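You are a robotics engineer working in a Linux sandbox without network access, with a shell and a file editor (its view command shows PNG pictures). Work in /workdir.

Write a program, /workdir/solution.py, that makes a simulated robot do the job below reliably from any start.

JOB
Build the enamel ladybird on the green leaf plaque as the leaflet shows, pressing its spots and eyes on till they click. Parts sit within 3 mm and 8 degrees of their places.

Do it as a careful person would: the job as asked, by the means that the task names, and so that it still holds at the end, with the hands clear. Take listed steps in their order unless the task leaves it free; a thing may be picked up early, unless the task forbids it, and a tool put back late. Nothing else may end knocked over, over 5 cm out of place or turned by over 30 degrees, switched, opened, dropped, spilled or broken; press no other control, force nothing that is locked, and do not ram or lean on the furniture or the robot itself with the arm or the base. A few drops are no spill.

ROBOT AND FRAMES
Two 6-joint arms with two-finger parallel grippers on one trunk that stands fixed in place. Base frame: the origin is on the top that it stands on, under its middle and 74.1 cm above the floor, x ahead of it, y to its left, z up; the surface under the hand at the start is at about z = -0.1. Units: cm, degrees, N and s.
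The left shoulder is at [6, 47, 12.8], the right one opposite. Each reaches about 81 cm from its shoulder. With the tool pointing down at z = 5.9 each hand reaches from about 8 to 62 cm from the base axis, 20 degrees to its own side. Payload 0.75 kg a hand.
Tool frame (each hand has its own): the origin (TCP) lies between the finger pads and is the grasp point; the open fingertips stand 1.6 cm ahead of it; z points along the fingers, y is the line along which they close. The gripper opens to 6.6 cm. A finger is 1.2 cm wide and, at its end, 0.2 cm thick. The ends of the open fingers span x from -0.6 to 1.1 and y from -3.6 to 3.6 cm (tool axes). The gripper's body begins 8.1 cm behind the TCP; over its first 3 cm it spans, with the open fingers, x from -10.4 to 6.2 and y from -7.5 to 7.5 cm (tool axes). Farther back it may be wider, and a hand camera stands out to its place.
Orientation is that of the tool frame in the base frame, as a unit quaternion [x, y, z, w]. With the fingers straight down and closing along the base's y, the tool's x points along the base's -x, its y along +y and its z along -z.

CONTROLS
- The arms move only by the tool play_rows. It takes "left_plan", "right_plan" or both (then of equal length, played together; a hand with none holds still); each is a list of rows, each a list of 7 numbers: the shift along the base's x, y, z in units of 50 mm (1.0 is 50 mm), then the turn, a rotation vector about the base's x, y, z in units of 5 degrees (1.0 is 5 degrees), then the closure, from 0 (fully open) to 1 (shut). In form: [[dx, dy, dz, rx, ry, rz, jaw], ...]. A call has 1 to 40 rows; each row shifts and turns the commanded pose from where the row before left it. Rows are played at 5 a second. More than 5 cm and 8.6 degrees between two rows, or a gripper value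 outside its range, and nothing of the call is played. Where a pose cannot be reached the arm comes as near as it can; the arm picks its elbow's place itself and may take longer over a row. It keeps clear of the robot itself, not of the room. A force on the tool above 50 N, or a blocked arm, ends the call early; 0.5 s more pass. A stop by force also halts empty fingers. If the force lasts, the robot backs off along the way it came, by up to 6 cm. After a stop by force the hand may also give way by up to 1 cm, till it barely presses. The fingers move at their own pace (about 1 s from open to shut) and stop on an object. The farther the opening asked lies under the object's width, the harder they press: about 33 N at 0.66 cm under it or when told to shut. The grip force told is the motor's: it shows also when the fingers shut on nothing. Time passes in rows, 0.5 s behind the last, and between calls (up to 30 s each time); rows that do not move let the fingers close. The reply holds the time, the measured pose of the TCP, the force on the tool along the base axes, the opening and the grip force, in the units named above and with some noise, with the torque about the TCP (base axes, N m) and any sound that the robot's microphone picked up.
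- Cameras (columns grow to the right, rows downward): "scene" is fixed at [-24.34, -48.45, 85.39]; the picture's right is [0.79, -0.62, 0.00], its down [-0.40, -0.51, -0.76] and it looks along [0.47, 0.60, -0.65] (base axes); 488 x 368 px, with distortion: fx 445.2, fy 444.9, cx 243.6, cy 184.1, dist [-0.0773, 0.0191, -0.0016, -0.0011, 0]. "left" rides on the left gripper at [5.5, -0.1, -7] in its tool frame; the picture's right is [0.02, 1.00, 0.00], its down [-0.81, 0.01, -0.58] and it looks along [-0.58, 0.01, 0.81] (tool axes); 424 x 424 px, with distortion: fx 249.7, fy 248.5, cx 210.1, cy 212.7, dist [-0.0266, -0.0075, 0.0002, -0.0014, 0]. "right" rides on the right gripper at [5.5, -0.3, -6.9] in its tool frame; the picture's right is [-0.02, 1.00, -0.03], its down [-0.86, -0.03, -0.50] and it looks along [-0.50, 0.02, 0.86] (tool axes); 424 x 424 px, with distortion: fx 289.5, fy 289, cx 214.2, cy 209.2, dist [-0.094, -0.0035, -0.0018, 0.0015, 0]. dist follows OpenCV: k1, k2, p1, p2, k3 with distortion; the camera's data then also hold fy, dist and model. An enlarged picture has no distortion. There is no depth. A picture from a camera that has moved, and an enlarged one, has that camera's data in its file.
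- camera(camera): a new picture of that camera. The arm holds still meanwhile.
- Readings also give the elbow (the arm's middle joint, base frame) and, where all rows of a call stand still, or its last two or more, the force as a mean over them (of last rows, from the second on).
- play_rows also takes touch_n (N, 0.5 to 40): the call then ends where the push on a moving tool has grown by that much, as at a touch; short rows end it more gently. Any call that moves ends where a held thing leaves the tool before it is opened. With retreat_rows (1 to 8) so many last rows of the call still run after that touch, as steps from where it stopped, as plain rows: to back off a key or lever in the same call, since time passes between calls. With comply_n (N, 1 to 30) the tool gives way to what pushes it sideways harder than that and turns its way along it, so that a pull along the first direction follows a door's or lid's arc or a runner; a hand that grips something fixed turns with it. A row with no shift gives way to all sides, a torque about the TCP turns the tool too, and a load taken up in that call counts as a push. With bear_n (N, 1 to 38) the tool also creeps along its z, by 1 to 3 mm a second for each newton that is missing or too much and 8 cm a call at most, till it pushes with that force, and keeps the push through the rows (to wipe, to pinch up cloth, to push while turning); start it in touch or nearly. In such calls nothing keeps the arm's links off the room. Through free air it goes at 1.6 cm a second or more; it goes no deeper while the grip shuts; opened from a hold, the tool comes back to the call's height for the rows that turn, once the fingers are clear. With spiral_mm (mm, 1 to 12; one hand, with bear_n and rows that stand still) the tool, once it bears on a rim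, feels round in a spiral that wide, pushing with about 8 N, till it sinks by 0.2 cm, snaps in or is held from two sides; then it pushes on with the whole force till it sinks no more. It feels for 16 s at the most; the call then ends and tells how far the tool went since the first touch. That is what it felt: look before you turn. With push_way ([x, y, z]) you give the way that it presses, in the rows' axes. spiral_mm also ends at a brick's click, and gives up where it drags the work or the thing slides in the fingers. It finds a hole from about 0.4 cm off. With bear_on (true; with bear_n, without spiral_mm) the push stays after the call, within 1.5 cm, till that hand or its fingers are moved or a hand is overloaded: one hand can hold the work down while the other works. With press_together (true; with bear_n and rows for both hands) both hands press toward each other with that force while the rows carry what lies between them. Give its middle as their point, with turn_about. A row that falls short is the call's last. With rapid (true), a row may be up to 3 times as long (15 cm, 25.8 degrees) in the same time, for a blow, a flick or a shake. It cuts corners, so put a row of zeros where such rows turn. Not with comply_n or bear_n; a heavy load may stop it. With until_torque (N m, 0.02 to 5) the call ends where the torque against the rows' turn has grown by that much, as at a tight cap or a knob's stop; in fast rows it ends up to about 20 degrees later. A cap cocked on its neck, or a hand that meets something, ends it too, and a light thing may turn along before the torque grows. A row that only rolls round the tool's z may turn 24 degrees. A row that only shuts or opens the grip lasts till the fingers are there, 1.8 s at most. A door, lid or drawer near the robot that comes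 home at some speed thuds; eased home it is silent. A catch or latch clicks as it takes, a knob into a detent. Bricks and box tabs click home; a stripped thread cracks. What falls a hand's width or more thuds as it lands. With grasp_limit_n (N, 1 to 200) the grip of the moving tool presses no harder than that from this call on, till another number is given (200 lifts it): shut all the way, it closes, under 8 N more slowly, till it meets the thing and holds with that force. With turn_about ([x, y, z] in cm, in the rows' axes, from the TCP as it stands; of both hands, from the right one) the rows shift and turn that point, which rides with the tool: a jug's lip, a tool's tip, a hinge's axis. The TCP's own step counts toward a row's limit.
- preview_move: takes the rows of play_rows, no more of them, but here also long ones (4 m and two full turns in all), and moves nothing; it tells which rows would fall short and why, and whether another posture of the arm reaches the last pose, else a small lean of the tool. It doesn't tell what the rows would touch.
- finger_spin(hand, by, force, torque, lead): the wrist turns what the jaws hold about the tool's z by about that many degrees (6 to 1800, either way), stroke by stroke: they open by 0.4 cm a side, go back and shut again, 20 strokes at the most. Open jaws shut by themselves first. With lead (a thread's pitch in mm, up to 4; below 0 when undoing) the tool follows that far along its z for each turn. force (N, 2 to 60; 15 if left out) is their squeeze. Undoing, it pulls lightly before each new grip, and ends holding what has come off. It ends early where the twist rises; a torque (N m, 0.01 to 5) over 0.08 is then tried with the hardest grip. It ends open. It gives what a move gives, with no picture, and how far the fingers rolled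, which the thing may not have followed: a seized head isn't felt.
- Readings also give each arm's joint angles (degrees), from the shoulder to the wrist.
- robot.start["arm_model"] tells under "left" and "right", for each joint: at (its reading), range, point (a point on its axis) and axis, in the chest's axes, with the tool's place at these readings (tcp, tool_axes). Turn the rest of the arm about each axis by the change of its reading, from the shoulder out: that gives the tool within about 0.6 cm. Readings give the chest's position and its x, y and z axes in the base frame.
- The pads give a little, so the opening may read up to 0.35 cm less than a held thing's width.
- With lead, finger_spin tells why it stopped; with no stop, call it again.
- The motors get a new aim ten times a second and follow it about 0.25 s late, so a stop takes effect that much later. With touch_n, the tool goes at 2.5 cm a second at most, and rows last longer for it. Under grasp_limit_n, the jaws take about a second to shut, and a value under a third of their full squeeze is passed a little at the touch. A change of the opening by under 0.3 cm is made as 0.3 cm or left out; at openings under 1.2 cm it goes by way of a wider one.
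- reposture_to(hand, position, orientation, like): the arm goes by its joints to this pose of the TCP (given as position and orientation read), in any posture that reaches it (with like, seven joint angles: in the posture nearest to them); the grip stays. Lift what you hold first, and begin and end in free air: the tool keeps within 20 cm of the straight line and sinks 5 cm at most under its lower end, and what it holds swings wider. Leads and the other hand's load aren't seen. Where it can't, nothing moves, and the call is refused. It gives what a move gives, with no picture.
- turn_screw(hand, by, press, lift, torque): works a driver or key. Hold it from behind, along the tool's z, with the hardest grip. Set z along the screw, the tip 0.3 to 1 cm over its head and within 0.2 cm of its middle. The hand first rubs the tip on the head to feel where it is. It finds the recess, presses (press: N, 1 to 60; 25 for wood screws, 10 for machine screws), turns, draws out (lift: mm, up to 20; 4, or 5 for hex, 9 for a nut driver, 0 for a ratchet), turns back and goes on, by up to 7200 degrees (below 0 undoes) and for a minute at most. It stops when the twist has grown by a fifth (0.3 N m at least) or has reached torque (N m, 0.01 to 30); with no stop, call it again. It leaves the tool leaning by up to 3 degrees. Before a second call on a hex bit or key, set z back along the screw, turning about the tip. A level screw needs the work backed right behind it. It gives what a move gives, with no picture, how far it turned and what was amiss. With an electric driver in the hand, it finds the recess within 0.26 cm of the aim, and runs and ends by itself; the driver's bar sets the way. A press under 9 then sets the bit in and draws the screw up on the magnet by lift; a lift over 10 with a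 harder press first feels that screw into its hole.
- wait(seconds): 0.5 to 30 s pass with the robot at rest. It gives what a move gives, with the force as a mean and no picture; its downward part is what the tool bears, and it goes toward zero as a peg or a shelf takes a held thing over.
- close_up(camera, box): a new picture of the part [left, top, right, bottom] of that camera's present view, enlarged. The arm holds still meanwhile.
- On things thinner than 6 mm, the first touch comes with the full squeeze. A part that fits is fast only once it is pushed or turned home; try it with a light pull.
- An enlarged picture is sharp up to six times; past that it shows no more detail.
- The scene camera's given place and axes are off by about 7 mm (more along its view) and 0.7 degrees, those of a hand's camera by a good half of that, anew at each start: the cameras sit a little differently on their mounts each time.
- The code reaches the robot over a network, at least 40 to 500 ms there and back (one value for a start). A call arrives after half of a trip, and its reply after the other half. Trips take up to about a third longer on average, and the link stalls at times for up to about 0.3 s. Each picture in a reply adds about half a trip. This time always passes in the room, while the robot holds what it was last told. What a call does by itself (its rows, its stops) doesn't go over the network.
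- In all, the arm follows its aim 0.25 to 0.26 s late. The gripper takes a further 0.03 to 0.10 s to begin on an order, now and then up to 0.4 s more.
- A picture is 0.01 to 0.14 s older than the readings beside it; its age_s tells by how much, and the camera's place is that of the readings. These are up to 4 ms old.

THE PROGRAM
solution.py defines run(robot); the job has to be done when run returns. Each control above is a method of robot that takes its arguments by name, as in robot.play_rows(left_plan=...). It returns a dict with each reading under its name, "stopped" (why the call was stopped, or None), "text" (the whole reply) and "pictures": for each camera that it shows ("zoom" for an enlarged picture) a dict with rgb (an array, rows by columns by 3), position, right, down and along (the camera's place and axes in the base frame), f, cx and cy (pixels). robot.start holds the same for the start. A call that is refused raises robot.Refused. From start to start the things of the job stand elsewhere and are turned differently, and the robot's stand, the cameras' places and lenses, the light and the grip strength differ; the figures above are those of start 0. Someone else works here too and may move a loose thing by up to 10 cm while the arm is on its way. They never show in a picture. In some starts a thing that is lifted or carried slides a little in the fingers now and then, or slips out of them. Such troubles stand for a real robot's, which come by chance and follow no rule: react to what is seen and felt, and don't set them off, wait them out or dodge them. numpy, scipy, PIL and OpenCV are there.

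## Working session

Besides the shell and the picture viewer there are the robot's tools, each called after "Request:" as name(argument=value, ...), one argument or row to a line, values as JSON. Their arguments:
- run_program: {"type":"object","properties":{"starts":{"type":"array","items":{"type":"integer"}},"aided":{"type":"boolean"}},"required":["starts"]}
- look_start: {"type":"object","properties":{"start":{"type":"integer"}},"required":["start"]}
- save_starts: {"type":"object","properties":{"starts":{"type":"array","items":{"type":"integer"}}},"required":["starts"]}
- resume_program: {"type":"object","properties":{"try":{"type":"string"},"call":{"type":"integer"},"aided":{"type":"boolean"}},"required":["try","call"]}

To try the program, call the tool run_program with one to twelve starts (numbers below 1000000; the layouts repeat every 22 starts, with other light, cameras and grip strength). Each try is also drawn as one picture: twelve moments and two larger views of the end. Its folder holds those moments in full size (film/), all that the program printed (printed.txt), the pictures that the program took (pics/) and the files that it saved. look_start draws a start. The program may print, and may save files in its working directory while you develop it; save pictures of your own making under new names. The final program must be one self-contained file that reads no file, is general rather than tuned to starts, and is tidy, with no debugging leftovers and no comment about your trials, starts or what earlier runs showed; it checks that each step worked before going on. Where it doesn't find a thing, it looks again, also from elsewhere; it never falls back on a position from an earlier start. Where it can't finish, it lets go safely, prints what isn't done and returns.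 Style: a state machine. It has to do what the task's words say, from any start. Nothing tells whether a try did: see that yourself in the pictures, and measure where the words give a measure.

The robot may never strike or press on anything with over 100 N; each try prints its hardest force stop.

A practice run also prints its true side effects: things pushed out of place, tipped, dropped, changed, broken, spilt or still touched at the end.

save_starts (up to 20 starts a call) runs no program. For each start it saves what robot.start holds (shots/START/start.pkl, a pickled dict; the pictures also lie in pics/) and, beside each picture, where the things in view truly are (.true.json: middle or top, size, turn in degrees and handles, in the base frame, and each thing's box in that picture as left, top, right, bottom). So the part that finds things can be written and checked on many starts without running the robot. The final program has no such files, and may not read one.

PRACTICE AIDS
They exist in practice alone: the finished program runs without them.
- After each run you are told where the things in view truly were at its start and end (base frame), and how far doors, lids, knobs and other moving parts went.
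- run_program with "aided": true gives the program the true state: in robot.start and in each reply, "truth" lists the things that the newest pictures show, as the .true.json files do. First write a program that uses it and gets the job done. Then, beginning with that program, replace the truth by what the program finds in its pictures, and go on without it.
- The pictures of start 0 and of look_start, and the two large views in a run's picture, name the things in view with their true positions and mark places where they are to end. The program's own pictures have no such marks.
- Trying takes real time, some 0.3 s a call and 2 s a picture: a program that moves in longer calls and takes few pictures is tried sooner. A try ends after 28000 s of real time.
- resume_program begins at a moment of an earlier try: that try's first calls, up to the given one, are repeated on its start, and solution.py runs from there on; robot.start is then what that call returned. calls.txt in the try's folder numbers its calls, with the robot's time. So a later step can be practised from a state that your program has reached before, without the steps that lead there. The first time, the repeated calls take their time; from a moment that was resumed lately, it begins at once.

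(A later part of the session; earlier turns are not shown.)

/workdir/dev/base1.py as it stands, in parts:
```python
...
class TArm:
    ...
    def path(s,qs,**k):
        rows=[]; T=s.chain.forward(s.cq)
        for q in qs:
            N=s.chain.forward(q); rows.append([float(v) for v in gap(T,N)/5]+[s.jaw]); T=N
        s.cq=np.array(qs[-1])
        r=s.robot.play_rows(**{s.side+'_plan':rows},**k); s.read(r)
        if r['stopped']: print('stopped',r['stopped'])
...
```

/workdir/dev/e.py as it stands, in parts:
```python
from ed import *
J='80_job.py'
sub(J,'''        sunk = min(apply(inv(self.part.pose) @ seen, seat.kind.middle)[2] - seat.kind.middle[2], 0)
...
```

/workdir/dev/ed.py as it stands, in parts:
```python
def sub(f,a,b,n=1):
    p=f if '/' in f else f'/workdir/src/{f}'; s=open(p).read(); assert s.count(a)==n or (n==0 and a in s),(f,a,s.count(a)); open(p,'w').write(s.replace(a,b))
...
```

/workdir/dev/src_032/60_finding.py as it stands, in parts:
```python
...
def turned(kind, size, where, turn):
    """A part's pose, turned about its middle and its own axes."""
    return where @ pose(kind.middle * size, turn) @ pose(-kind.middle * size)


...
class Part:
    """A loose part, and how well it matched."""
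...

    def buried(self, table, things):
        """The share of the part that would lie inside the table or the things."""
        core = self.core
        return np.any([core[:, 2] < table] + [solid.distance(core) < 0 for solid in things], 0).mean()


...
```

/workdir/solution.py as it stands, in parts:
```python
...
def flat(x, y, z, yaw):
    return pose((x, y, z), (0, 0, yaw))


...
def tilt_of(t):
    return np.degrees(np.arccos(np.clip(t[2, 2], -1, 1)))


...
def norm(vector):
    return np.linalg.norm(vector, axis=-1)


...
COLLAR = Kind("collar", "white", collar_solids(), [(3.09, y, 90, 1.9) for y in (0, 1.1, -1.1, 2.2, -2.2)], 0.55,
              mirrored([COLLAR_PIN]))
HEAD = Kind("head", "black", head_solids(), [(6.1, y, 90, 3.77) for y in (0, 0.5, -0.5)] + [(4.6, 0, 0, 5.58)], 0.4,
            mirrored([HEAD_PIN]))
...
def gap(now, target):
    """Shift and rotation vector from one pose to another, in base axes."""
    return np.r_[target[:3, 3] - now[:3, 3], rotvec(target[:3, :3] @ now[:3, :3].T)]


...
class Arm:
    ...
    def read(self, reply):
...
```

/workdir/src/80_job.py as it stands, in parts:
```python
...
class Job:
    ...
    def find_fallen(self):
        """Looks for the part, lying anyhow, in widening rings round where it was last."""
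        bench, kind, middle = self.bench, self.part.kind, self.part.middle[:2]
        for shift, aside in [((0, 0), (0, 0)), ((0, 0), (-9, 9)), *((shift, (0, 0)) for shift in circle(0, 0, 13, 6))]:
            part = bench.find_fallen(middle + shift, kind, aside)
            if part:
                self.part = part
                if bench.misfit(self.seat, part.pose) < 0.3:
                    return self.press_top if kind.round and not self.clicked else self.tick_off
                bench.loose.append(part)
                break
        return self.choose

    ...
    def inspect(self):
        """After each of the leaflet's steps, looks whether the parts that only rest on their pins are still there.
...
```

View /workdir/view/m.png

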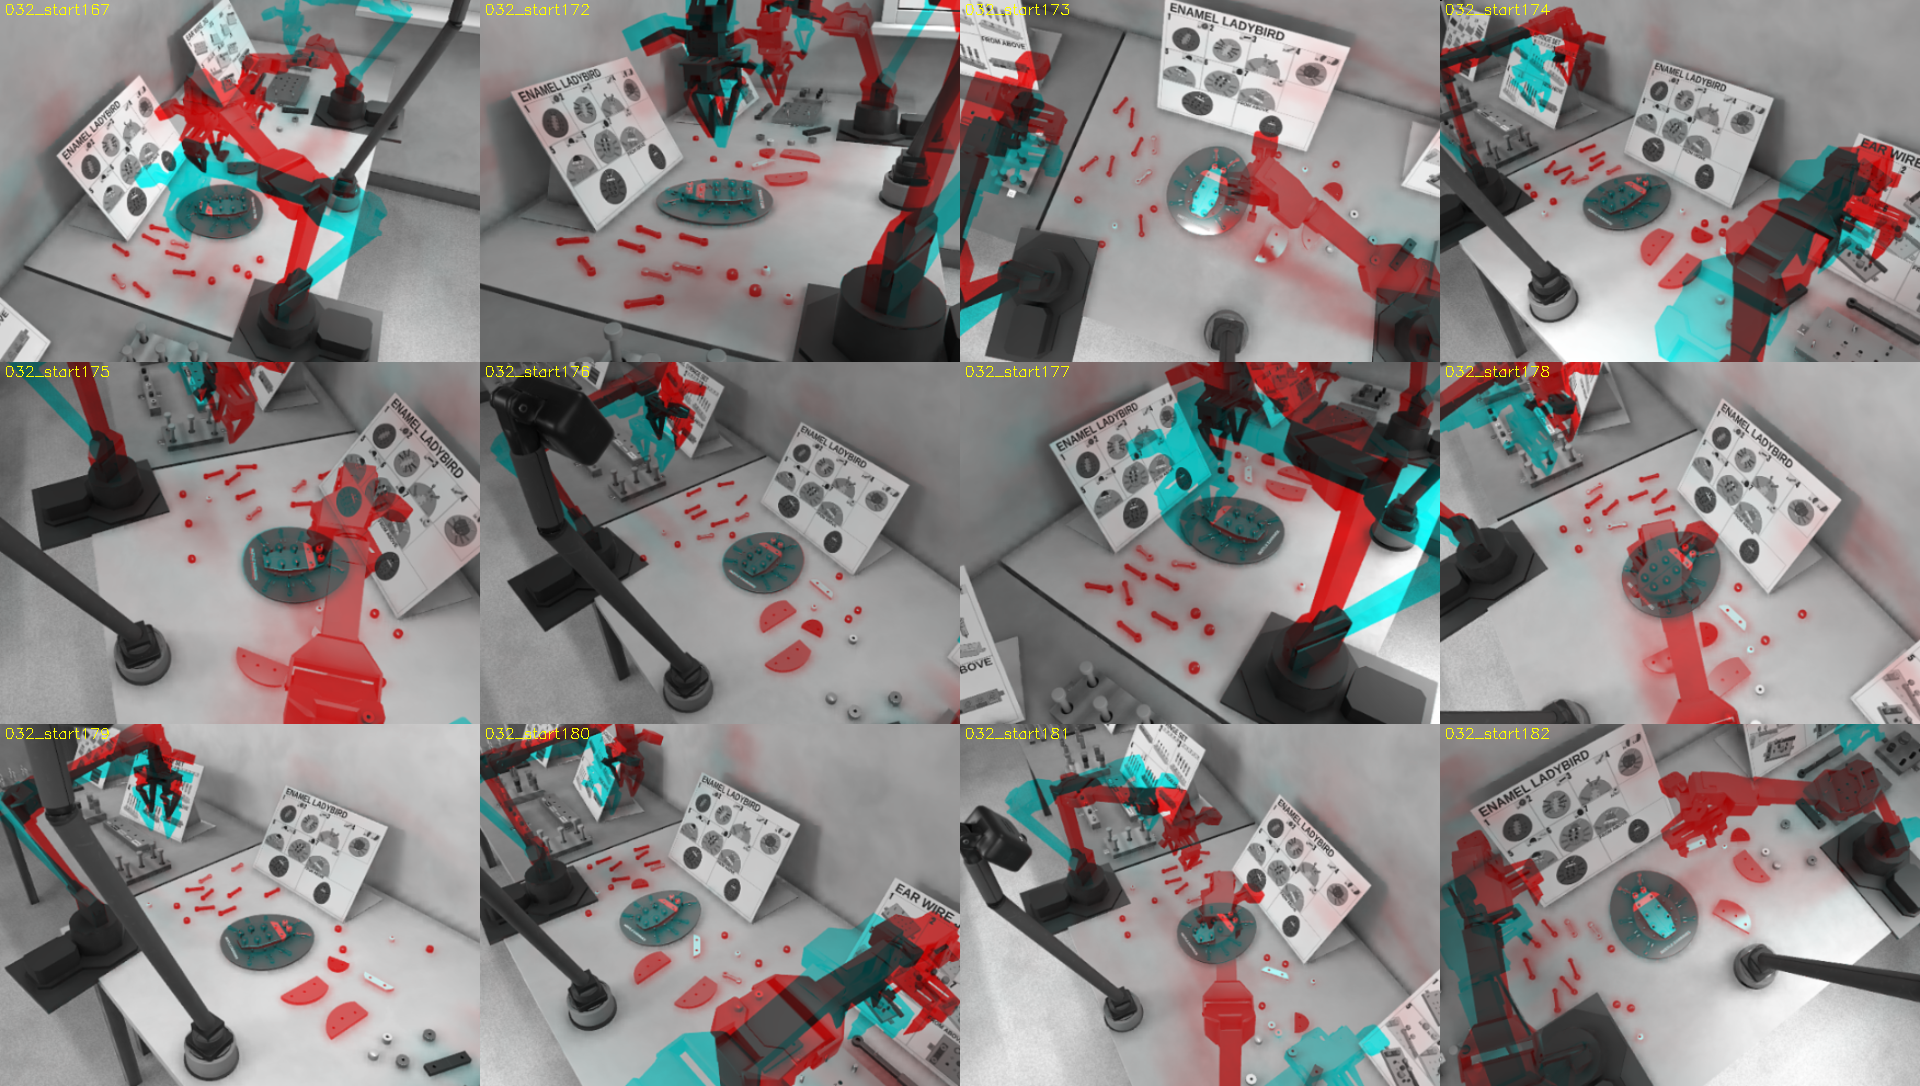

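```bash
cd /workdir/dev && cat > /tmp/e1.py <<'EOF'
import sys; sys.path.insert(0,'/workdir/dev')
from ed import *
import inspect, ed
print(inspect.getsource(ed))
EOF
python /tmp/e1.py; sed -n 268,290p /workdir/src/70_bench.py; sed -n 1,80p /workdir/src/40_arm.py
```

```text
def sub(f,a,b,n=1):
    p=f if '/' in f else f'/workdir/src/{f}'; s=open(p).read(); assert s.count(a)==n or (n==0 and a in s),(f,a,s.count(a)); open(p,'w').write(s.replace(a,b))
def between(f,a,b,new):
    p=f if '/' in f else f'/workdir/src/{f}'; s=open(p).read(); i=s.index(a); j=s.index(b,i+1) if b else len(s); open(p,'w').write(s[:i]+new+s[j:])

        best, enough = (np.inf, None), 0.3
        for (x, y), turn in itertools.product(spots, (0, -30, 30, -60, 60, -90, 90, -135, 135, 180)):
            yaw = turn - yaw_of(lying @ grip.pose)
            hand = flat(x, y, 0, yaw) @ lying @ grip.pose
            upright = flat(x, y, self.table, 0 if kind.round else yaw) @ pose(-self.size * kind.middle * [1, 1, 0])
            rim = apply(upright @ scaling(self.size), level(kind.rim[::3], 0.6))
            if arm.chain.stretch(hand) > FULL_STRETCH or clearance(low, rim, 2.2) < 2.2 \
                    or (norm(self.clutter[:, None] - rim[:, :2]) < 3).any():
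                continue
            strain = self.strain(arm, hand, grip.parting, things) / 2
            if strain < best[0]:
                strain += min((self.strain(self.left, other.on(upright), other.opening, []) + other.dislike
                               - grips[0].dislike for other in grips[:6]), default=0)
                best = min(best, (strain, hand), key=lambda way: way[0])
            enough += 0.01
            if best[0] < enough:
                break
        return best[1]

# ---------------------------------------------------------------- the arms
# Hand frame: origin between the fingertips' ends, z toward the wrist, camera on the -x side.

TOOL_TO_HAND = pose((0.23, 0, 1.9), np.diag([-1.0, 1.0, -1.0]))
HAND_TO_TOOL = inv(TOOL_TO_HAND)
REAL_JOINTS = [0, 1, 3, 4, 5, 6]
FRICTION = np.array([0.32, 0.6, 0.36, 0.2, 0.2, 0.45])      # lead of a joint's aim before it moves
STIFFNESS = np.array([43, 265, 227, 78, 37, 10.4]) * 1.745   # N cm per degree
FULL_OPENING, FULL_STRETCH = 6.63, 58.5
SETTLED = np.array([0.012, 0.012, 0.02, 0.1, 0.1, 0.1])
GRIPPER = np.array([point for block in (
    ((-2.7, 2.7), (-4, 4), (6.5,)),                             # the fingers' roots
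    ((-3.2, 0, 3.4), np.linspace(-7.6, 7.6, 7), (8.3, 12.3)),   # their rail
    ((-6.7,), (-1, 1), (8, 10)),                                # the camera
    ((5.5, 8, 10.8), (-2.5, 2.5), (11.5, 16.5)),                # the bracket opposite
    ((-4, 4), (-4, 4), (17, 24)),                               # the wrist
) for point in itertools.product(*block)])


def gap(now, target):
    """Shift and rotation vector from one pose to another, in base axes."""
    return np.r_[target[:3, 3] - now[:3, 3], rotvec(target[:3, :3] @ now[:3, :3].T)]


def moved(t, by):
    """A pose shifted, and turned about its own origin, in base axes."""
    return pose(t[:3, 3] + by[:3], rot(by[3:]) @ t[:3, :3])


def raised(t, height):
    return pose((0, 0, height)) @ t


def finger(inner, side, length):
    """The end of a finger, without the edges where it is cut off."""
    solid = Solid(np.vstack([level(box(-0.467 - 0.282 * z, 0.467 + 0.153 * z, side * (inner + 0.015 * z),
                                       side * (inner + 0.167 + 0.247 * z)), z) for z in (0, length)]))
    real = solid.points[solid.ends][..., 2].min(1) < length
    solid.ends, solid.faces, solid.sharp = solid.ends[real], solid.faces[real], solid.sharp[real]
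    return solid


def finger_solids(opening):
    return [finger(opening / 2 + 0.06, side, 8.0) for side in (1, -1)]


def finger_points(opening):
    """Points on the fingers' corners, for keeping them off things."""
    return np.array([(x, side * (opening / 2 + y), z) for z in (0, 0.35, 0.7, 1.4, 2.2, 3, 5)
                     for x in (-0.467 - 0.282 * z, 0, 0.467 + 0.153 * z)
                     for y in (0.06, 0.23 + 0.247 * z) for side in (1, -1)])


class Chain:
    """One arm's kinematics, from joint angles to the hand frame and back."""

    def __init__(self, start, side):
        model = start["arm_model"][side]
        chest = pose(np.subtract(start[side + "_position"], model["tcp"]))
        self.zero, self.range, points, axes = (np.array(model[key], float)[REAL_JOINTS]
                                               for key in ("at", "range", "point", "axis"))
        self.points, self.axes = apply(chest, points), axes / norm(axes)[:, None]
        turn = Rotation.from_matrix(np.transpose(model["tool_axes"])).as_matrix()
        self.hand = chest @ pose(model["tcp"], turn) @ TOOL_TO_HAND
        self.shoulder = self.points[1]
        self.wrist = apply(inv(self.hand), self.points[4])

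    def jacobian(self, joints):
        """The hand's pose, and its shift and turn per degree of each joint."""
        t, points, axes = np.eye(4), [], []
        for point, axis, angle in zip(self.points, self.axes, joints - self.zero):
            points.append(t[:3, :3] @ point + t[:3, 3])
            axes.append(t[:3, :3] @ axis)
            turn = rot(axis * angle)
            t = t @ pose(point - turn @ point, turn)
        t = t @ self.hand
        return t, np.vstack([np.radians(np.cross(axes, t[:3, 3] - points)).T, np.transpose(axes)])

    def forward(self, joints):
```

```bash
cd /workdir && cat src/30_vision.py src/50_calibration.py src/65_boards.py
```

```text
# ---------------------------------------------------------------- fitting solids to pictures

class Picture:
    """An undistorted picture; points are given in its camera's frame."""

    def __init__(self, data):
        self.rgb = np.asarray(data["rgb"])
        self.f = float(data["f"])
        self.middle = np.array([data["cx"], data["cy"]], float) - 0.5
        self.shape = np.array(self.rgb.shape[1::-1])
        axes = np.column_stack([data["right"], data["down"], data["along"]])
        self.told = pose(data["position"], Rotation.from_matrix(axes).as_matrix())
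        self.tone = cv2.GaussianBlur(np.sqrt(self.rgb.astype(np.float32) + 40) * 22, (0, 0), 0.7)

    def project(self, points):
        return self.middle + self.f * points[..., :2] / np.maximum(points[..., 2:], 0.1)

    def ray(self, pixels):
        xy = (np.asarray(pixels, float) - self.middle) / self.f
        return np.concatenate([xy, np.ones_like(xy[..., :1])], -1)

    def shows(self, pixels, margin=3):
        return ((pixels > margin) & (pixels < self.shape - 1 - margin)).all(-1)

    def sample(self, pixels, image=None):
        image = self.tone if image is None else image
        return cv2.remap(image, pixels.astype(np.float32), None, cv2.INTER_LINEAR,
                         borderMode=cv2.BORDER_REPLICATE)

    def edges_near(self, pixels, normals, reach):
        """Offsets and strengths of the colour steps along each normal."""
        steps = np.arange(-reach - 2, reach + 3)
        line = pixels[:, None] + steps[:, None] * normals[:, None]
        side = (normals[:, ::-1] * [1, -1])[:, None]
        strips = [self.sample(line + k * side) for k in (-2, -1, 0, 1, 2)]
        mean = sum(strips) / 5
        across = norm(mean[:, 2:] - mean[:, :-2])
        along = norm(strips[4] - strips[0])[:, 2:-2] / 2
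        left, peak, right = across[:, :-2], across[:, 1:-1], across[:, 2:]
        found = (peak > left) & (peak >= right) & (peak > 1.3 * along)
        shift = 0.5 * (right - left) / np.maximum(2 * peak - left - right, 1e-3)
        strength = np.where(found, np.maximum(peak - EDGE_NOISE, 0), 0)
        return steps[2:-2] + np.clip(shift, -0.5, 0.5), strength


EDGE_NOISE = 2.5


def outline_samples(solids, placed, picture, screens=(), spacing=5.0):
    """Points on the visible edges of the solids (their frame), and the edges' ways.

    placed takes the solids into the camera's frame; screens are (solids, placed,
    margin) of other things that may stand in the way.
    """
    eye = inv(placed)[:3, 3]
    ends = np.vstack([solid.points[solid.edges(eye)] for solid in solids])
    seen = apply(placed, ends)
    pixels = picture.project(seen)
    length = np.minimum(norm(pixels[:, 1] - pixels[:, 0]), 1500) * (seen[..., 2].min(1) > 1)
    length *= (pixels.max(1) > 0).all(1) & (pixels.min(1) < picture.shape).all(1)
    total = np.cumsum(length)
    marks = np.arange(spacing / 2, total[-1], spacing)
    edge = np.searchsorted(total, marks)
    ways = ends[edge, 0] - ends[edge, 1]
    points = ends[edge, 1] + ways * ((total[edge] - marks) / length[edge])[:, None]
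    keep = picture.shows(picture.project(apply(placed, points)))
    points, ways = points[keep], ways[keep]
    for bodies, where, margin in [(solids, placed, -0.004), *screens]:
        back = inv(where)
        local = apply(back @ placed, points)
        keep = ~np.any([body.hides(local, back[:3, 3], margin) for body in bodies], 0)
        points, ways = points[keep], ways[keep]
    return points, ways / norm(ways)[:, None]


def outline_pixels(points, ways, placed, picture):
    pixels = picture.project(apply(placed, points))
    along = picture.project(apply(placed, points + 0.01 * ways)) - pixels
    return pixels, along[:, ::-1] * [1, -1] / (norm(along)[:, None] + 1e-9)


def best_shift(picture, pixels, normals, reach):
    """The shift in the picture, within reach, that lays an outline best on its edges."""
    shrink = max(1.0, reach / 24)
    tone = cv2.resize(picture.tone, None, fx=1 / shrink, fy=1 / shrink, interpolation=cv2.INTER_AREA)
    gx, gy = cv2.Sobel(tone, -1, 1, 0) / 4, cv2.Sobel(tone, -1, 0, 1) / 4
    whole = (gx * gx + gy * gy).sum(2) + 1e-6
    r = int(np.ceil(reach / shrink))
    cells = np.round((pixels + 0.5) / shrink - 0.5).astype(int).clip(0, np.array(whole.shape[::-1]) - 1)
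    bins = np.round(np.arctan2(normals[:, 1], normals[:, 0]) / np.pi * 12).astype(int) % 12
    score = np.zeros((2 * r + 1, 2 * r + 1))
    for k in np.unique(bins):
        part = ((gx * np.cos(k * np.pi / 12) + gy * np.sin(k * np.pi / 12)) ** 2).sum(2)
        answer = (part / whole) ** 4 * part / (part + 100)
        answer = np.pad(cv2.GaussianBlur(answer, (0, 0), 1.0), r)
        for u, v in cells[bins == k]:
            score += answer[v:v + 2 * r + 1, u:u + 2 * r + 1]
    grid = np.mgrid[-r:r + 1, -r:r + 1]
    score *= 1 - 0.15 * (grid ** 2).sum(0) / r ** 2
    v, u = np.unravel_index(score.argmax(), score.shape)
    return np.array([u - r, v - r]) * shrink


class Fit:
    """Moves solids till their edges lie on those of one or more pictures.

    place(x) gives, for each picture, the solids' transform into its camera's frame.
    x starts at zero and is expected within spread. slack is how far off (cm) the
    solids may be at first. support tells what share of their edges was found.
    """

    def __init__(self, solids, pictures, place, spread, screens=None, slack=0.0, blur=0.12):
        self.solids, self.pictures, self.place = solids, pictures, place
        self.screens = screens or [()] * len(pictures)
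        self.spread = np.asarray(spread, float)
        self.x = np.zeros(len(self.spread))
        self.information = np.diag(self.spread ** -2)
        self.support, self.count = 0.0, 0
        if slack:
            self._slide(slack)
        for width in (blur, blur / 2.5, 0):
            self._settle(width)

    def _samples(self):
        """For each picture: it, the outline's pixels, normals, pixels per cm and Jacobian."""
        steps = self.spread * 1e-3
        nudged = [self.place(self.x + step) for step in np.diag(steps)]
        for k, (picture, placed) in enumerate(zip(self.pictures, self.place(self.x))):
            points, ways = outline_samples(self.solids, placed, picture, self.screens[k])
            if len(points) < 60:
                points, ways = outline_samples(self.solids, placed, picture, self.screens[k], 2.0)
            if len(points) < 6:
                continue
            pixels, normals = outline_pixels(points, ways, placed, picture)
            moved = [picture.project(apply(other[k], points)) - pixels for other in nudged]
            zoom = picture.f / np.median(apply(placed, points)[:, 2])
            yield picture, pixels, normals, zoom, np.stack(moved, -1) / steps

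    def _solve(self, rows, values, weights):
        prior = self.spread ** -2
        self.information = (rows.T * weights) @ rows + np.diag(prior)
        return np.linalg.solve(self.information, (rows.T * weights) @ values - prior * self.x)

    def _slide(self, slack):
        rows, shifts = [], []
        for picture, pixels, normals, zoom, jacobian in self._samples():
            rows += list(jacobian)
            shifts += [best_shift(picture, pixels, normals, slack * zoom)] * len(pixels)
        if rows:
            self.x = self.x + self._solve(np.vstack(rows), np.concatenate(shifts), 4 / len(rows))

    def _settle(self, width):
        found = []
        for picture, pixels, normals, zoom, jacobian in self._samples():
            sigma = max(width * zoom, 1.2)
            offsets, strength = picture.edges_near(pixels, normals, int(2.5 * sigma + 2))
            found.append((np.einsum("nk,nkp->np", normals, jacobian), offsets,
                          strength / (strength + 12), sigma))
        if not found:
            self.support, self.count = 0.0, 0
            return
        rows = np.vstack([item[0] for item in found])
        step = np.zeros(len(self.x))
        for narrow in (1, 1, 0.85, 0.7, 0.6, 0.5, 0.5, 0.5):
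            values, weights, hits = [], [], []
            for own, offsets, trust, sigma in found:
                sigma = max(sigma * narrow, 0.8)
                miss = offsets - (own @ step)[:, None]
                pull = trust * np.exp(-0.5 * (miss / sigma) ** 2)
                total = pull.sum(1)
                values.append((pull * offsets).sum(1) / (total + 1e-9))
                weights.append(total / (total + 0.25) / sigma ** 2 * 0.3)
                hits.append(((trust > 0.1) & (abs(miss) < 1.5)).any(1))
            step = self._solve(rows, np.concatenate(values), np.concatenate(weights))
        self.x = self.x + step
        self.count = len(rows)
        self.support = np.concatenate(hits).mean()



# ---------------------------------------------------------------- calibration on the plaque

def on_plane(picture, pixels, z):
    """Where the rays through these pixels meet the level z."""
    rays = picture.ray(pixels) @ picture.camera[:3, :3].T
    eye = picture.camera[:3, 3]
    return eye + rays * (z - eye[2]) / np.minimum(rays[..., 2:], -0.05)


def sight(solids, picture, placed, spread, screens=(), slack=0.0, blur=0.12):
    """Fits all six freedoms of the solids' pose in one picture."""
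    fit = Fit(solids, [picture], lambda x: [placed @ pose(x[:3], x[3:])], spread, [screens], slack, blur)
    fit.placed = fit.place(fit.x)[0]
    return fit


def sight_fingers(pictures, mount):
    """Fits the hand's pose before its camera to pictures of the fingers at several openings."""
    def place(x):
        return [inv(mount) @ pose(x[:3], x[3:6]) @ np.diag([1.0, side, 1, 1])
                @ pose((0, picture.opening / 2 + 0.06 + x[6], 0)) for picture in pictures for side in (1, -1)]

    tips = [finger(pictures[0].opening / 2 + 0.06, side, 3.0) for side in (1, -1)]
    mount = inv(sight(tips, pictures[0], inv(mount), (0.6, 0.6, 0.6, 0.01, 0.01, 0.01), (), 1.3, 0.25).placed)
    fit = Fit([finger(0, 1, 3.0)], [picture for picture in pictures for _ in range(2)], place,
              (1, 1, 1, 0.3, 0.3, 0.3, 0.1), blur=0.2)
    fit.placed = inv(mount) @ pose(fit.x[:3], fit.x[3:6])
    fit.information = inv(inv(fit.information)[:6, :6] + np.diag([0.01] * 3 + [3] * 3) ** 2)
    return fit


def plaque_guesses(picture, table):
    """Poses of the green ovals of about the leaf's size, along the oval or along what is on it."""
    colour = cv2.GaussianBlur(picture.rgb, (0, 0), 1.0) + 12.0
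    red, green, blue = np.moveaxis(colour / np.median(colour / colour[..., 1:2], (0, 1)), 2, 0)
    greenness = np.log(green / red) * (green > blue)
    for least in (0.3, 0.15, 0.45):
        mask = cv2.morphologyEx((greenness > least).astype(np.uint8), cv2.MORPH_OPEN, np.ones((5, 5)))
        for contour in cv2.findContours(mask, cv2.RETR_EXTERNAL, cv2.CHAIN_APPROX_SIMPLE)[0]:
            outline = on_plane(picture, cv2.convexHull(contour)[:, 0], table + LEAF_TOP)[:, :2]
            m = cv2.moments(outline.astype(np.float32))
            if not 280 < m["m00"] < 700:
                continue
            inside = cv2.fillConvexPoly(np.zeros_like(mask), cv2.convexHull(contour), 1)
            warm = cv2.morphologyEx(inside * (greenness < 0.05) * (red > 1.15 * blue), cv2.MORPH_OPEN, np.ones((7, 7)))
            if warm.sum() < 50:
                continue
            body = on_plane(picture, np.argwhere(warm)[:, ::-1], table + BODY_TOP)[:, :2]
            for spread in (np.cov(body.T), [[m["mu20"], m["mu11"]], [m["mu11"], m["mu02"]]]):
                axis = np.linalg.eigh(spread)[1][:, 1]
                for half in (0, 180):
                    yield flat(m["m10"] / m["m00"], m["m01"] / m["m00"], table,
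                               np.degrees(np.arctan2(axis[1], axis[0])) + half)


def search_plaque(picture, solids, table, size):
    """The best fit of the plaque, with what is built on it, anywhere in the picture; or None."""
    best = None
    for guess in plaque_guesses(picture, table):
        fit = sight(solids, picture, inv(picture.camera) @ guess @ scaling(size),
                    (2, 2, 3, 4, 4, 8), [picture.fingers], 1.5, 0.8)
        fit = sight(solids, picture, fit.placed, (2, 2, 3, 4, 4, 8), [picture.fingers], 0, 0.4)
        if fit.support > (best.support if best else 0.55) and fit.count > 100:
            best = fit
    return best


class Calibration:
    """Joint offsets and camera mounts of both arms, with the table's height and the kit's size.

    They are solved from sightings of the plaque and of each hand's own fingers.
    """

    ARM_SPREAD = [0.7, 1, 1, 3, 3, 3, 0.6, 0.6, 0.6, 0.4, 0.4, 0.4]

    def __init__(self, arms):
        self.arms, self.fingers, self.plaques = arms, [], []
        self.expected = np.r_[np.zeros(25), 1.0, 0, 0, 0]
        self.spread = np.r_[self.ARM_SPREAD * 2, 0.8, 0.05, 30, 30, 90]
        self.x = self.expected.copy()

    table = property(lambda self: self.x[24])
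    size = property(lambda self: self.x[25])
    plaque = property(lambda self: flat(*self.x[26:28], self.table, self.x[28]))

    @property
    def agreeing(self):
        """How many sightings of the plaque bear the solution out."""
        return ((self._misses(self.x)[len(self.fingers):] ** 2).sum(1) < 150).sum()

    def _own(self, x, arm):
        own = x[12 * self.arms.index(arm):][:12]
        return own[:6], arm.told_mount @ pose(own[6:9], own[9:])

    def begin(self, plaque):
        """Starts afresh with the plaque about here."""
        self.plaques = []
        self.expected[26:] = *plaque[:2, 3], yaw_of(plaque)
        self.x = self.expected.copy()

    def add_fingers(self, arm, fit):
        self._add(self.fingers, lambda x: self._own(x, arm)[1] @ fit.placed, fit)

    def add_plaque(self, arm, picture, fit):
        seen = scaling(1 / norm(fit.placed[:3, 0])) @ fit.placed

        def error(x):
            offsets, mount = self._own(x, arm)
            plaque = flat(x[26], x[27], x[24], x[28]) @ scaling(x[25])
            return inv(plaque) @ arm.chain.forward(picture.angles + offsets) @ mount @ scaling(x[25]) @ seen

        self._add(self.plaques, error, fit)

    def _add(self, sightings, error, fit):
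        floor = np.diag([0.015] * 3 + [0.03] * 3) ** 2
        sightings.append((error, np.linalg.cholesky(inv(inv(fit.information) + floor)).T))
        for tolerance in (1e4, 60, 25):
            misses = self._misses(self.x)
            rows = np.stack([(self._misses(self.x + step) - misses).ravel()
                             for step in np.eye(len(self.x)) * 1e-4], -1) / 1e-4
            weights = np.repeat(1 / (1 + (misses ** 2).sum(1) / tolerance), 6)
            prior = self.spread ** -2
            self.x = self.x - np.linalg.solve((rows.T * weights) @ rows + np.diag(prior),
                                              (rows.T * weights) @ misses.ravel() + prior * (self.x - self.expected))
        for arm in self.arms:
            arm.offsets, arm.mount = self._own(self.x, arm)

    def _misses(self, x):
        return np.array([root @ gap(np.eye(4), error(x)) for error, root in self.fingers + self.plaques])


def viewpoint(arm, target, distance, turn):
    """The hand's pose, turned so, from which the camera has the target clear of the fingers."""
    camera = pose(turn=turn) @ arm.mount
    return pose(target - apply(camera, rot((19, 0, 0)) @ [0, 0, distance]), turn)


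def varied_postures(arm, target, count):
    """Postures with a view of the target that differ as much as they can."""
    chance, postures = np.random.default_rng(0), []
    for _ in range(3000):
        turn = rot([*chance.uniform(-32, 32, 2), 0]) @ rot((0, 0, chance.uniform(-180, 180)))
        hand = viewpoint(arm, target, chance.uniform(20, 42), turn)
        sightline = (hand @ arm.mount)[:3, 3] - target
        if hand[2, 3] > target[2] + 12 and sightline[2] > 0.72 * norm(sightline) \
                and apply(hand, GRIPPER)[:, 0].max() < target[0] + 14 and tilt_of(hand) < 36:
            joints = arm.chain.solve(hand)
            if joints is not None and abs(joints[3]) < 50:
                postures.append(joints)
                if len(postures) == 70:
                    break
    chosen = [arm.joints]
    for _ in range(min(count, len(postures))):
        chosen.append(max(postures, key=lambda joints: norm((joints - chosen) * [2, 2, 1.5, 1, 1, 0.4]).min()))
    return sorted(chosen[1:], key=lambda joints: joints[5])


def standing_points(pictures, z):
    """Printed marks well above the table, located from pairs of pictures."""
    sift = cv2.SIFT_create(contrastThreshold=0.02)
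    marks = []
    for picture in pictures:
        keys, codes = sift.detectAndCompute(cv2.cvtColor(picture.rgb, cv2.COLOR_RGB2GRAY), None)
        if len(keys):
            rays = picture.ray([key.pt for key in keys]) @ picture.camera[:3, :3].T
            marks.append((picture.camera[:3, 3], rays / norm(rays)[:, None], codes))
    points = [np.empty((0, 3))]
    for (eye, rays, codes), (other, other_rays, other_codes) in itertools.combinations(marks, 2):
        pairs = [m for m in cv2.BFMatcher(crossCheck=True).match(codes, other_codes) if m.distance < 220]
        a, b = rays[[m.queryIdx for m in pairs]], other_rays[[m.trainIdx for m in pairs]]
        across = np.cross(a, b)
        sine = norm(across) + 1e-9
        depth = (np.cross(other - eye, b) * across).sum(1) / sine ** 2
        good = (sine > 0.12) & (abs(across @ (other - eye)) < 0.2 * sine) & (depth > 14) & (depth < 70)
        points.append((eye + a * depth[:, None])[good])
    points = np.vstack(points)
    return points[points[:, 2] > z + 4]


def board_edge(pictures, face, mark, way):
    """How far across a board's face goes: to the strongest step in colour just beyond its last mark."""
    across = mark + way * np.arange(-1.5, 7, 0.2)
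    grid = apply(face, np.stack(np.broadcast_arrays(0, across, np.arange(1, 14, 0.5)[:, None]), -1))
    steps = np.zeros(len(across) - 4)
    for picture in pictures:
        pixels = picture.project(apply(inv(picture.camera), grid))
        pixels = pixels[picture.shows(pixels).all(1)]
        if len(pixels) > 4:
            tone = cv2.blur(picture.sample(pixels), (3, 1))
            steps += np.median(norm(tone[:, 4:] - tone[:, :-4]) * (tone[:, 4:] < tone[:, :-4]).any(2), 0)
    return across[2 + steps.argmax()] + 0.5 * way if steps.max() > 10 else mark + 3 * way


def boards(pictures, z):
    """Leaning boards with print on them, such as the leaflet: each as a solid with what is behind it."""
    chance, points, found = np.random.default_rng(0), standing_points(pictures, z), []
    while len(points) > 25:
        best = np.zeros(len(points), bool)
        for a, b, c in points[chance.integers(len(points), size=(600, 3))]:
            normal = np.cross(b - a, c - a)
            if norm(normal) > 10 and abs(normal[2]) < 0.7 * norm(normal):
                on = (abs((points - a) @ normal) < 0.5 * norm(normal)) & (norm(points - a) < 35)
                best = on if on.sum() > best.sum() else best
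        if best.sum() < 25:
            break
        middle = points[best].mean(0)
        normal = np.linalg.svd(points[best] - middle, full_matrices=False)[2][2]
        normal *= np.sign(normal[:2] @ middle[:2])
        face = flat(*middle, np.degrees(np.arctan2(normal[1], normal[0])))
        face[:2, 2] = -normal[:2] * normal[2] / norm(normal[:2]) ** 2       # its z runs up the slope
        face = face @ pose((0, 0, z - middle[2]))
        marks = apply(inv(face), points[abs((points - middle) @ normal) < 0.7])
        across = np.sort(marks[:, 1])
        across = max(np.split(across, np.flatnonzero(np.diff(across) > 10) + 1), key=len)
        sides = board_edge(pictures, face, across[0], -1), board_edge(pictures, face, across[-1], 1)
        top = max(np.percentile(marks[:, 2], 98) + 4, 0.65 * (sides[1] - sides[0]))
        found.append(Solid(apply(face, np.vstack([level(box(0, 2 + (top - height) * norm(face[:2, 2]), *sides), height)
                                                  for height in (0, top)]))))
        points = points[(found[-1].distance(points) > 3) & ~best]
    return found
```

```bash
cd /workdir/dev && cat > /tmp/e1.py <<'EOF'
import sys; sys.path.insert(0,'/workdir/dev')
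from ed import *
sub('60_finding.py','''    def buried(self, table, things):''','''    def tipped_from(self, before):
        """Where it stands on its edge and its faces look alike, takes the lesser turn from the pose before."""
        if self.kind in (COLLAR, HEAD) and 45 < tilt_of(self.pose) < 135:
            self.pose = min(self.pose, turned(self.kind, self.size, self.pose, (180, 0, 0)),
                            key=lambda where: norm(gap(before, where)[3:]))

    def buried(self, table, things):''')
sub('80_job.py','''            if part:
                self.part = part
''','''            if part:
                part.tipped_from(self.part.pose)
                self.part = part
''')
EOF
python /tmp/e1.py && cd /workdir && cat src/*.py > solution.py && cp -r src dev/src_033 && cd /tmp && python - <<'EOF'
import sys; sys.path.insert(0,'/workdir'); sys.dont_write_bytecode=True
from solution import *
print(COLLAR.middle, HEAD.middle)
before=flat(10,10,7,30)
true=turned(COLLAR,1.0,flat(10,10,0,40),(0,90,0))
for start in (true, turned(COLLAR,1.0,true,(180,0,0))):
    p=Part(COLLAR,start,1.0,1); p.tipped_from(before); print(np.abs(p.pose-true).max())
EOF
cd /workdir; awk 'length>120' solution.py | wc -l; python -m pyflakes solution.py 2>&1 | head; grep -n "open(\|print(\|imwrite\|pickle" solution.py; grep -n -B3 "^# -----" solution.py | head -80
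```

```text
[3.09       0.02659299 0.53      ] [6.10197811e+00 3.30781160e-03 5.45000000e-01]
0.0
2.220446049250313e-16
0
python3.13: No module named pyflakes
183:def footprint(solids, spacing=0.3):
277:        self.rim, self.normals = footprint(solids)
1623:                print("Trouble:", trouble)
2080:            print(f"Not done: {count} x {name} still to be fitted.")
2082:            print(f"Not sure: a {seat.kind.name} does not seem to be in its place.")
2084:            print(f"Not done: {self.bench.unclicked} of the spots and eyes did not click home.")
16-from scipy.spatial.transform import Rotation
17-
18-
19:# ---------------------------------------------------------------- poses (cm, degrees)
--
80-    return np.c_[outline, np.full(len(outline), z)]
81-
82-
83:# ---------------------------------------------------------------- solids
--
194-                normals.append(hull.equations[np.argmax(hull.equations @ point), :2])
195-    return np.array(points), np.array(normals)
196-
197:# ---------------------------------------------------------------- the kit at its nominal size
--
318-def in_one_step(seat, other):
319-    return any(seat in step and other in step for step in STEPS)
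320-
321:# ---------------------------------------------------------------- fitting solids to pictures
--
497-        self.support = np.concatenate(hits).mean()
498-
499-
500:# ---------------------------------------------------------------- the arms
--
882-
883-
884-
885:# ---------------------------------------------------------------- calibration on the plaque
--
1039-    return sorted(chosen[1:], key=lambda joints: joints[5])
1040-
1041-
1042:# ---------------------------------------------------------------- finding parts
--
1309-    return found
1310-
1311-
1312:# ---------------------------------------------------------------- the bench and the ways to move on it
--
1594-        return best[1]
1595-
1596-
1597:# ---------------------------------------------------------------- the job
```

```bash
cd /workdir && python - <<'EOF'
import glob
fs=sorted(glob.glob('src/*.py'))
for i,f in enumerate(fs):
    s=open(f).read().strip('\n')+'\n'
    open(f,'w').write(('\n\n' if i else '')+s)
EOF
cat src/*.py > solution.py && rm -rf dev/src_033 && cp -r src dev/src_033 && (cd /tmp/smoke && python /workdir/solution.py) && python - <<'EOF'
import ast,re,collections
s=open('/workdir/solution.py').read()
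t=ast.parse(s)
names=collections.Counter(re.findall(r'[A-Za-z_]\w*',s))
for n in ast.walk(t):
    if isinstance(n,(ast.FunctionDef,ast.ClassDef)) and names[n.name]<2: print('unused',n.name)
    if isinstance(n,ast.Name) and isinstance(n.ctx,ast.Store) and names[n.id]<2: print('unused var',n.id,n.lineno)
    if isinstance(n,ast.Attribute) and isinstance(n.ctx,ast.Store) and names[n.attr]<2: print('unused attr',n.attr,n.lineno)
print(len(s.split('\n')), '\n\n\n\n' in s)
EOF
md5sum solution.py; df -h /workdir | tail -1
```

```text
2090 False
7fa911aa3828e93e1420f4b0b060b7ca  solution.py
/dev/vda        252G   15G   67G  19% /
```

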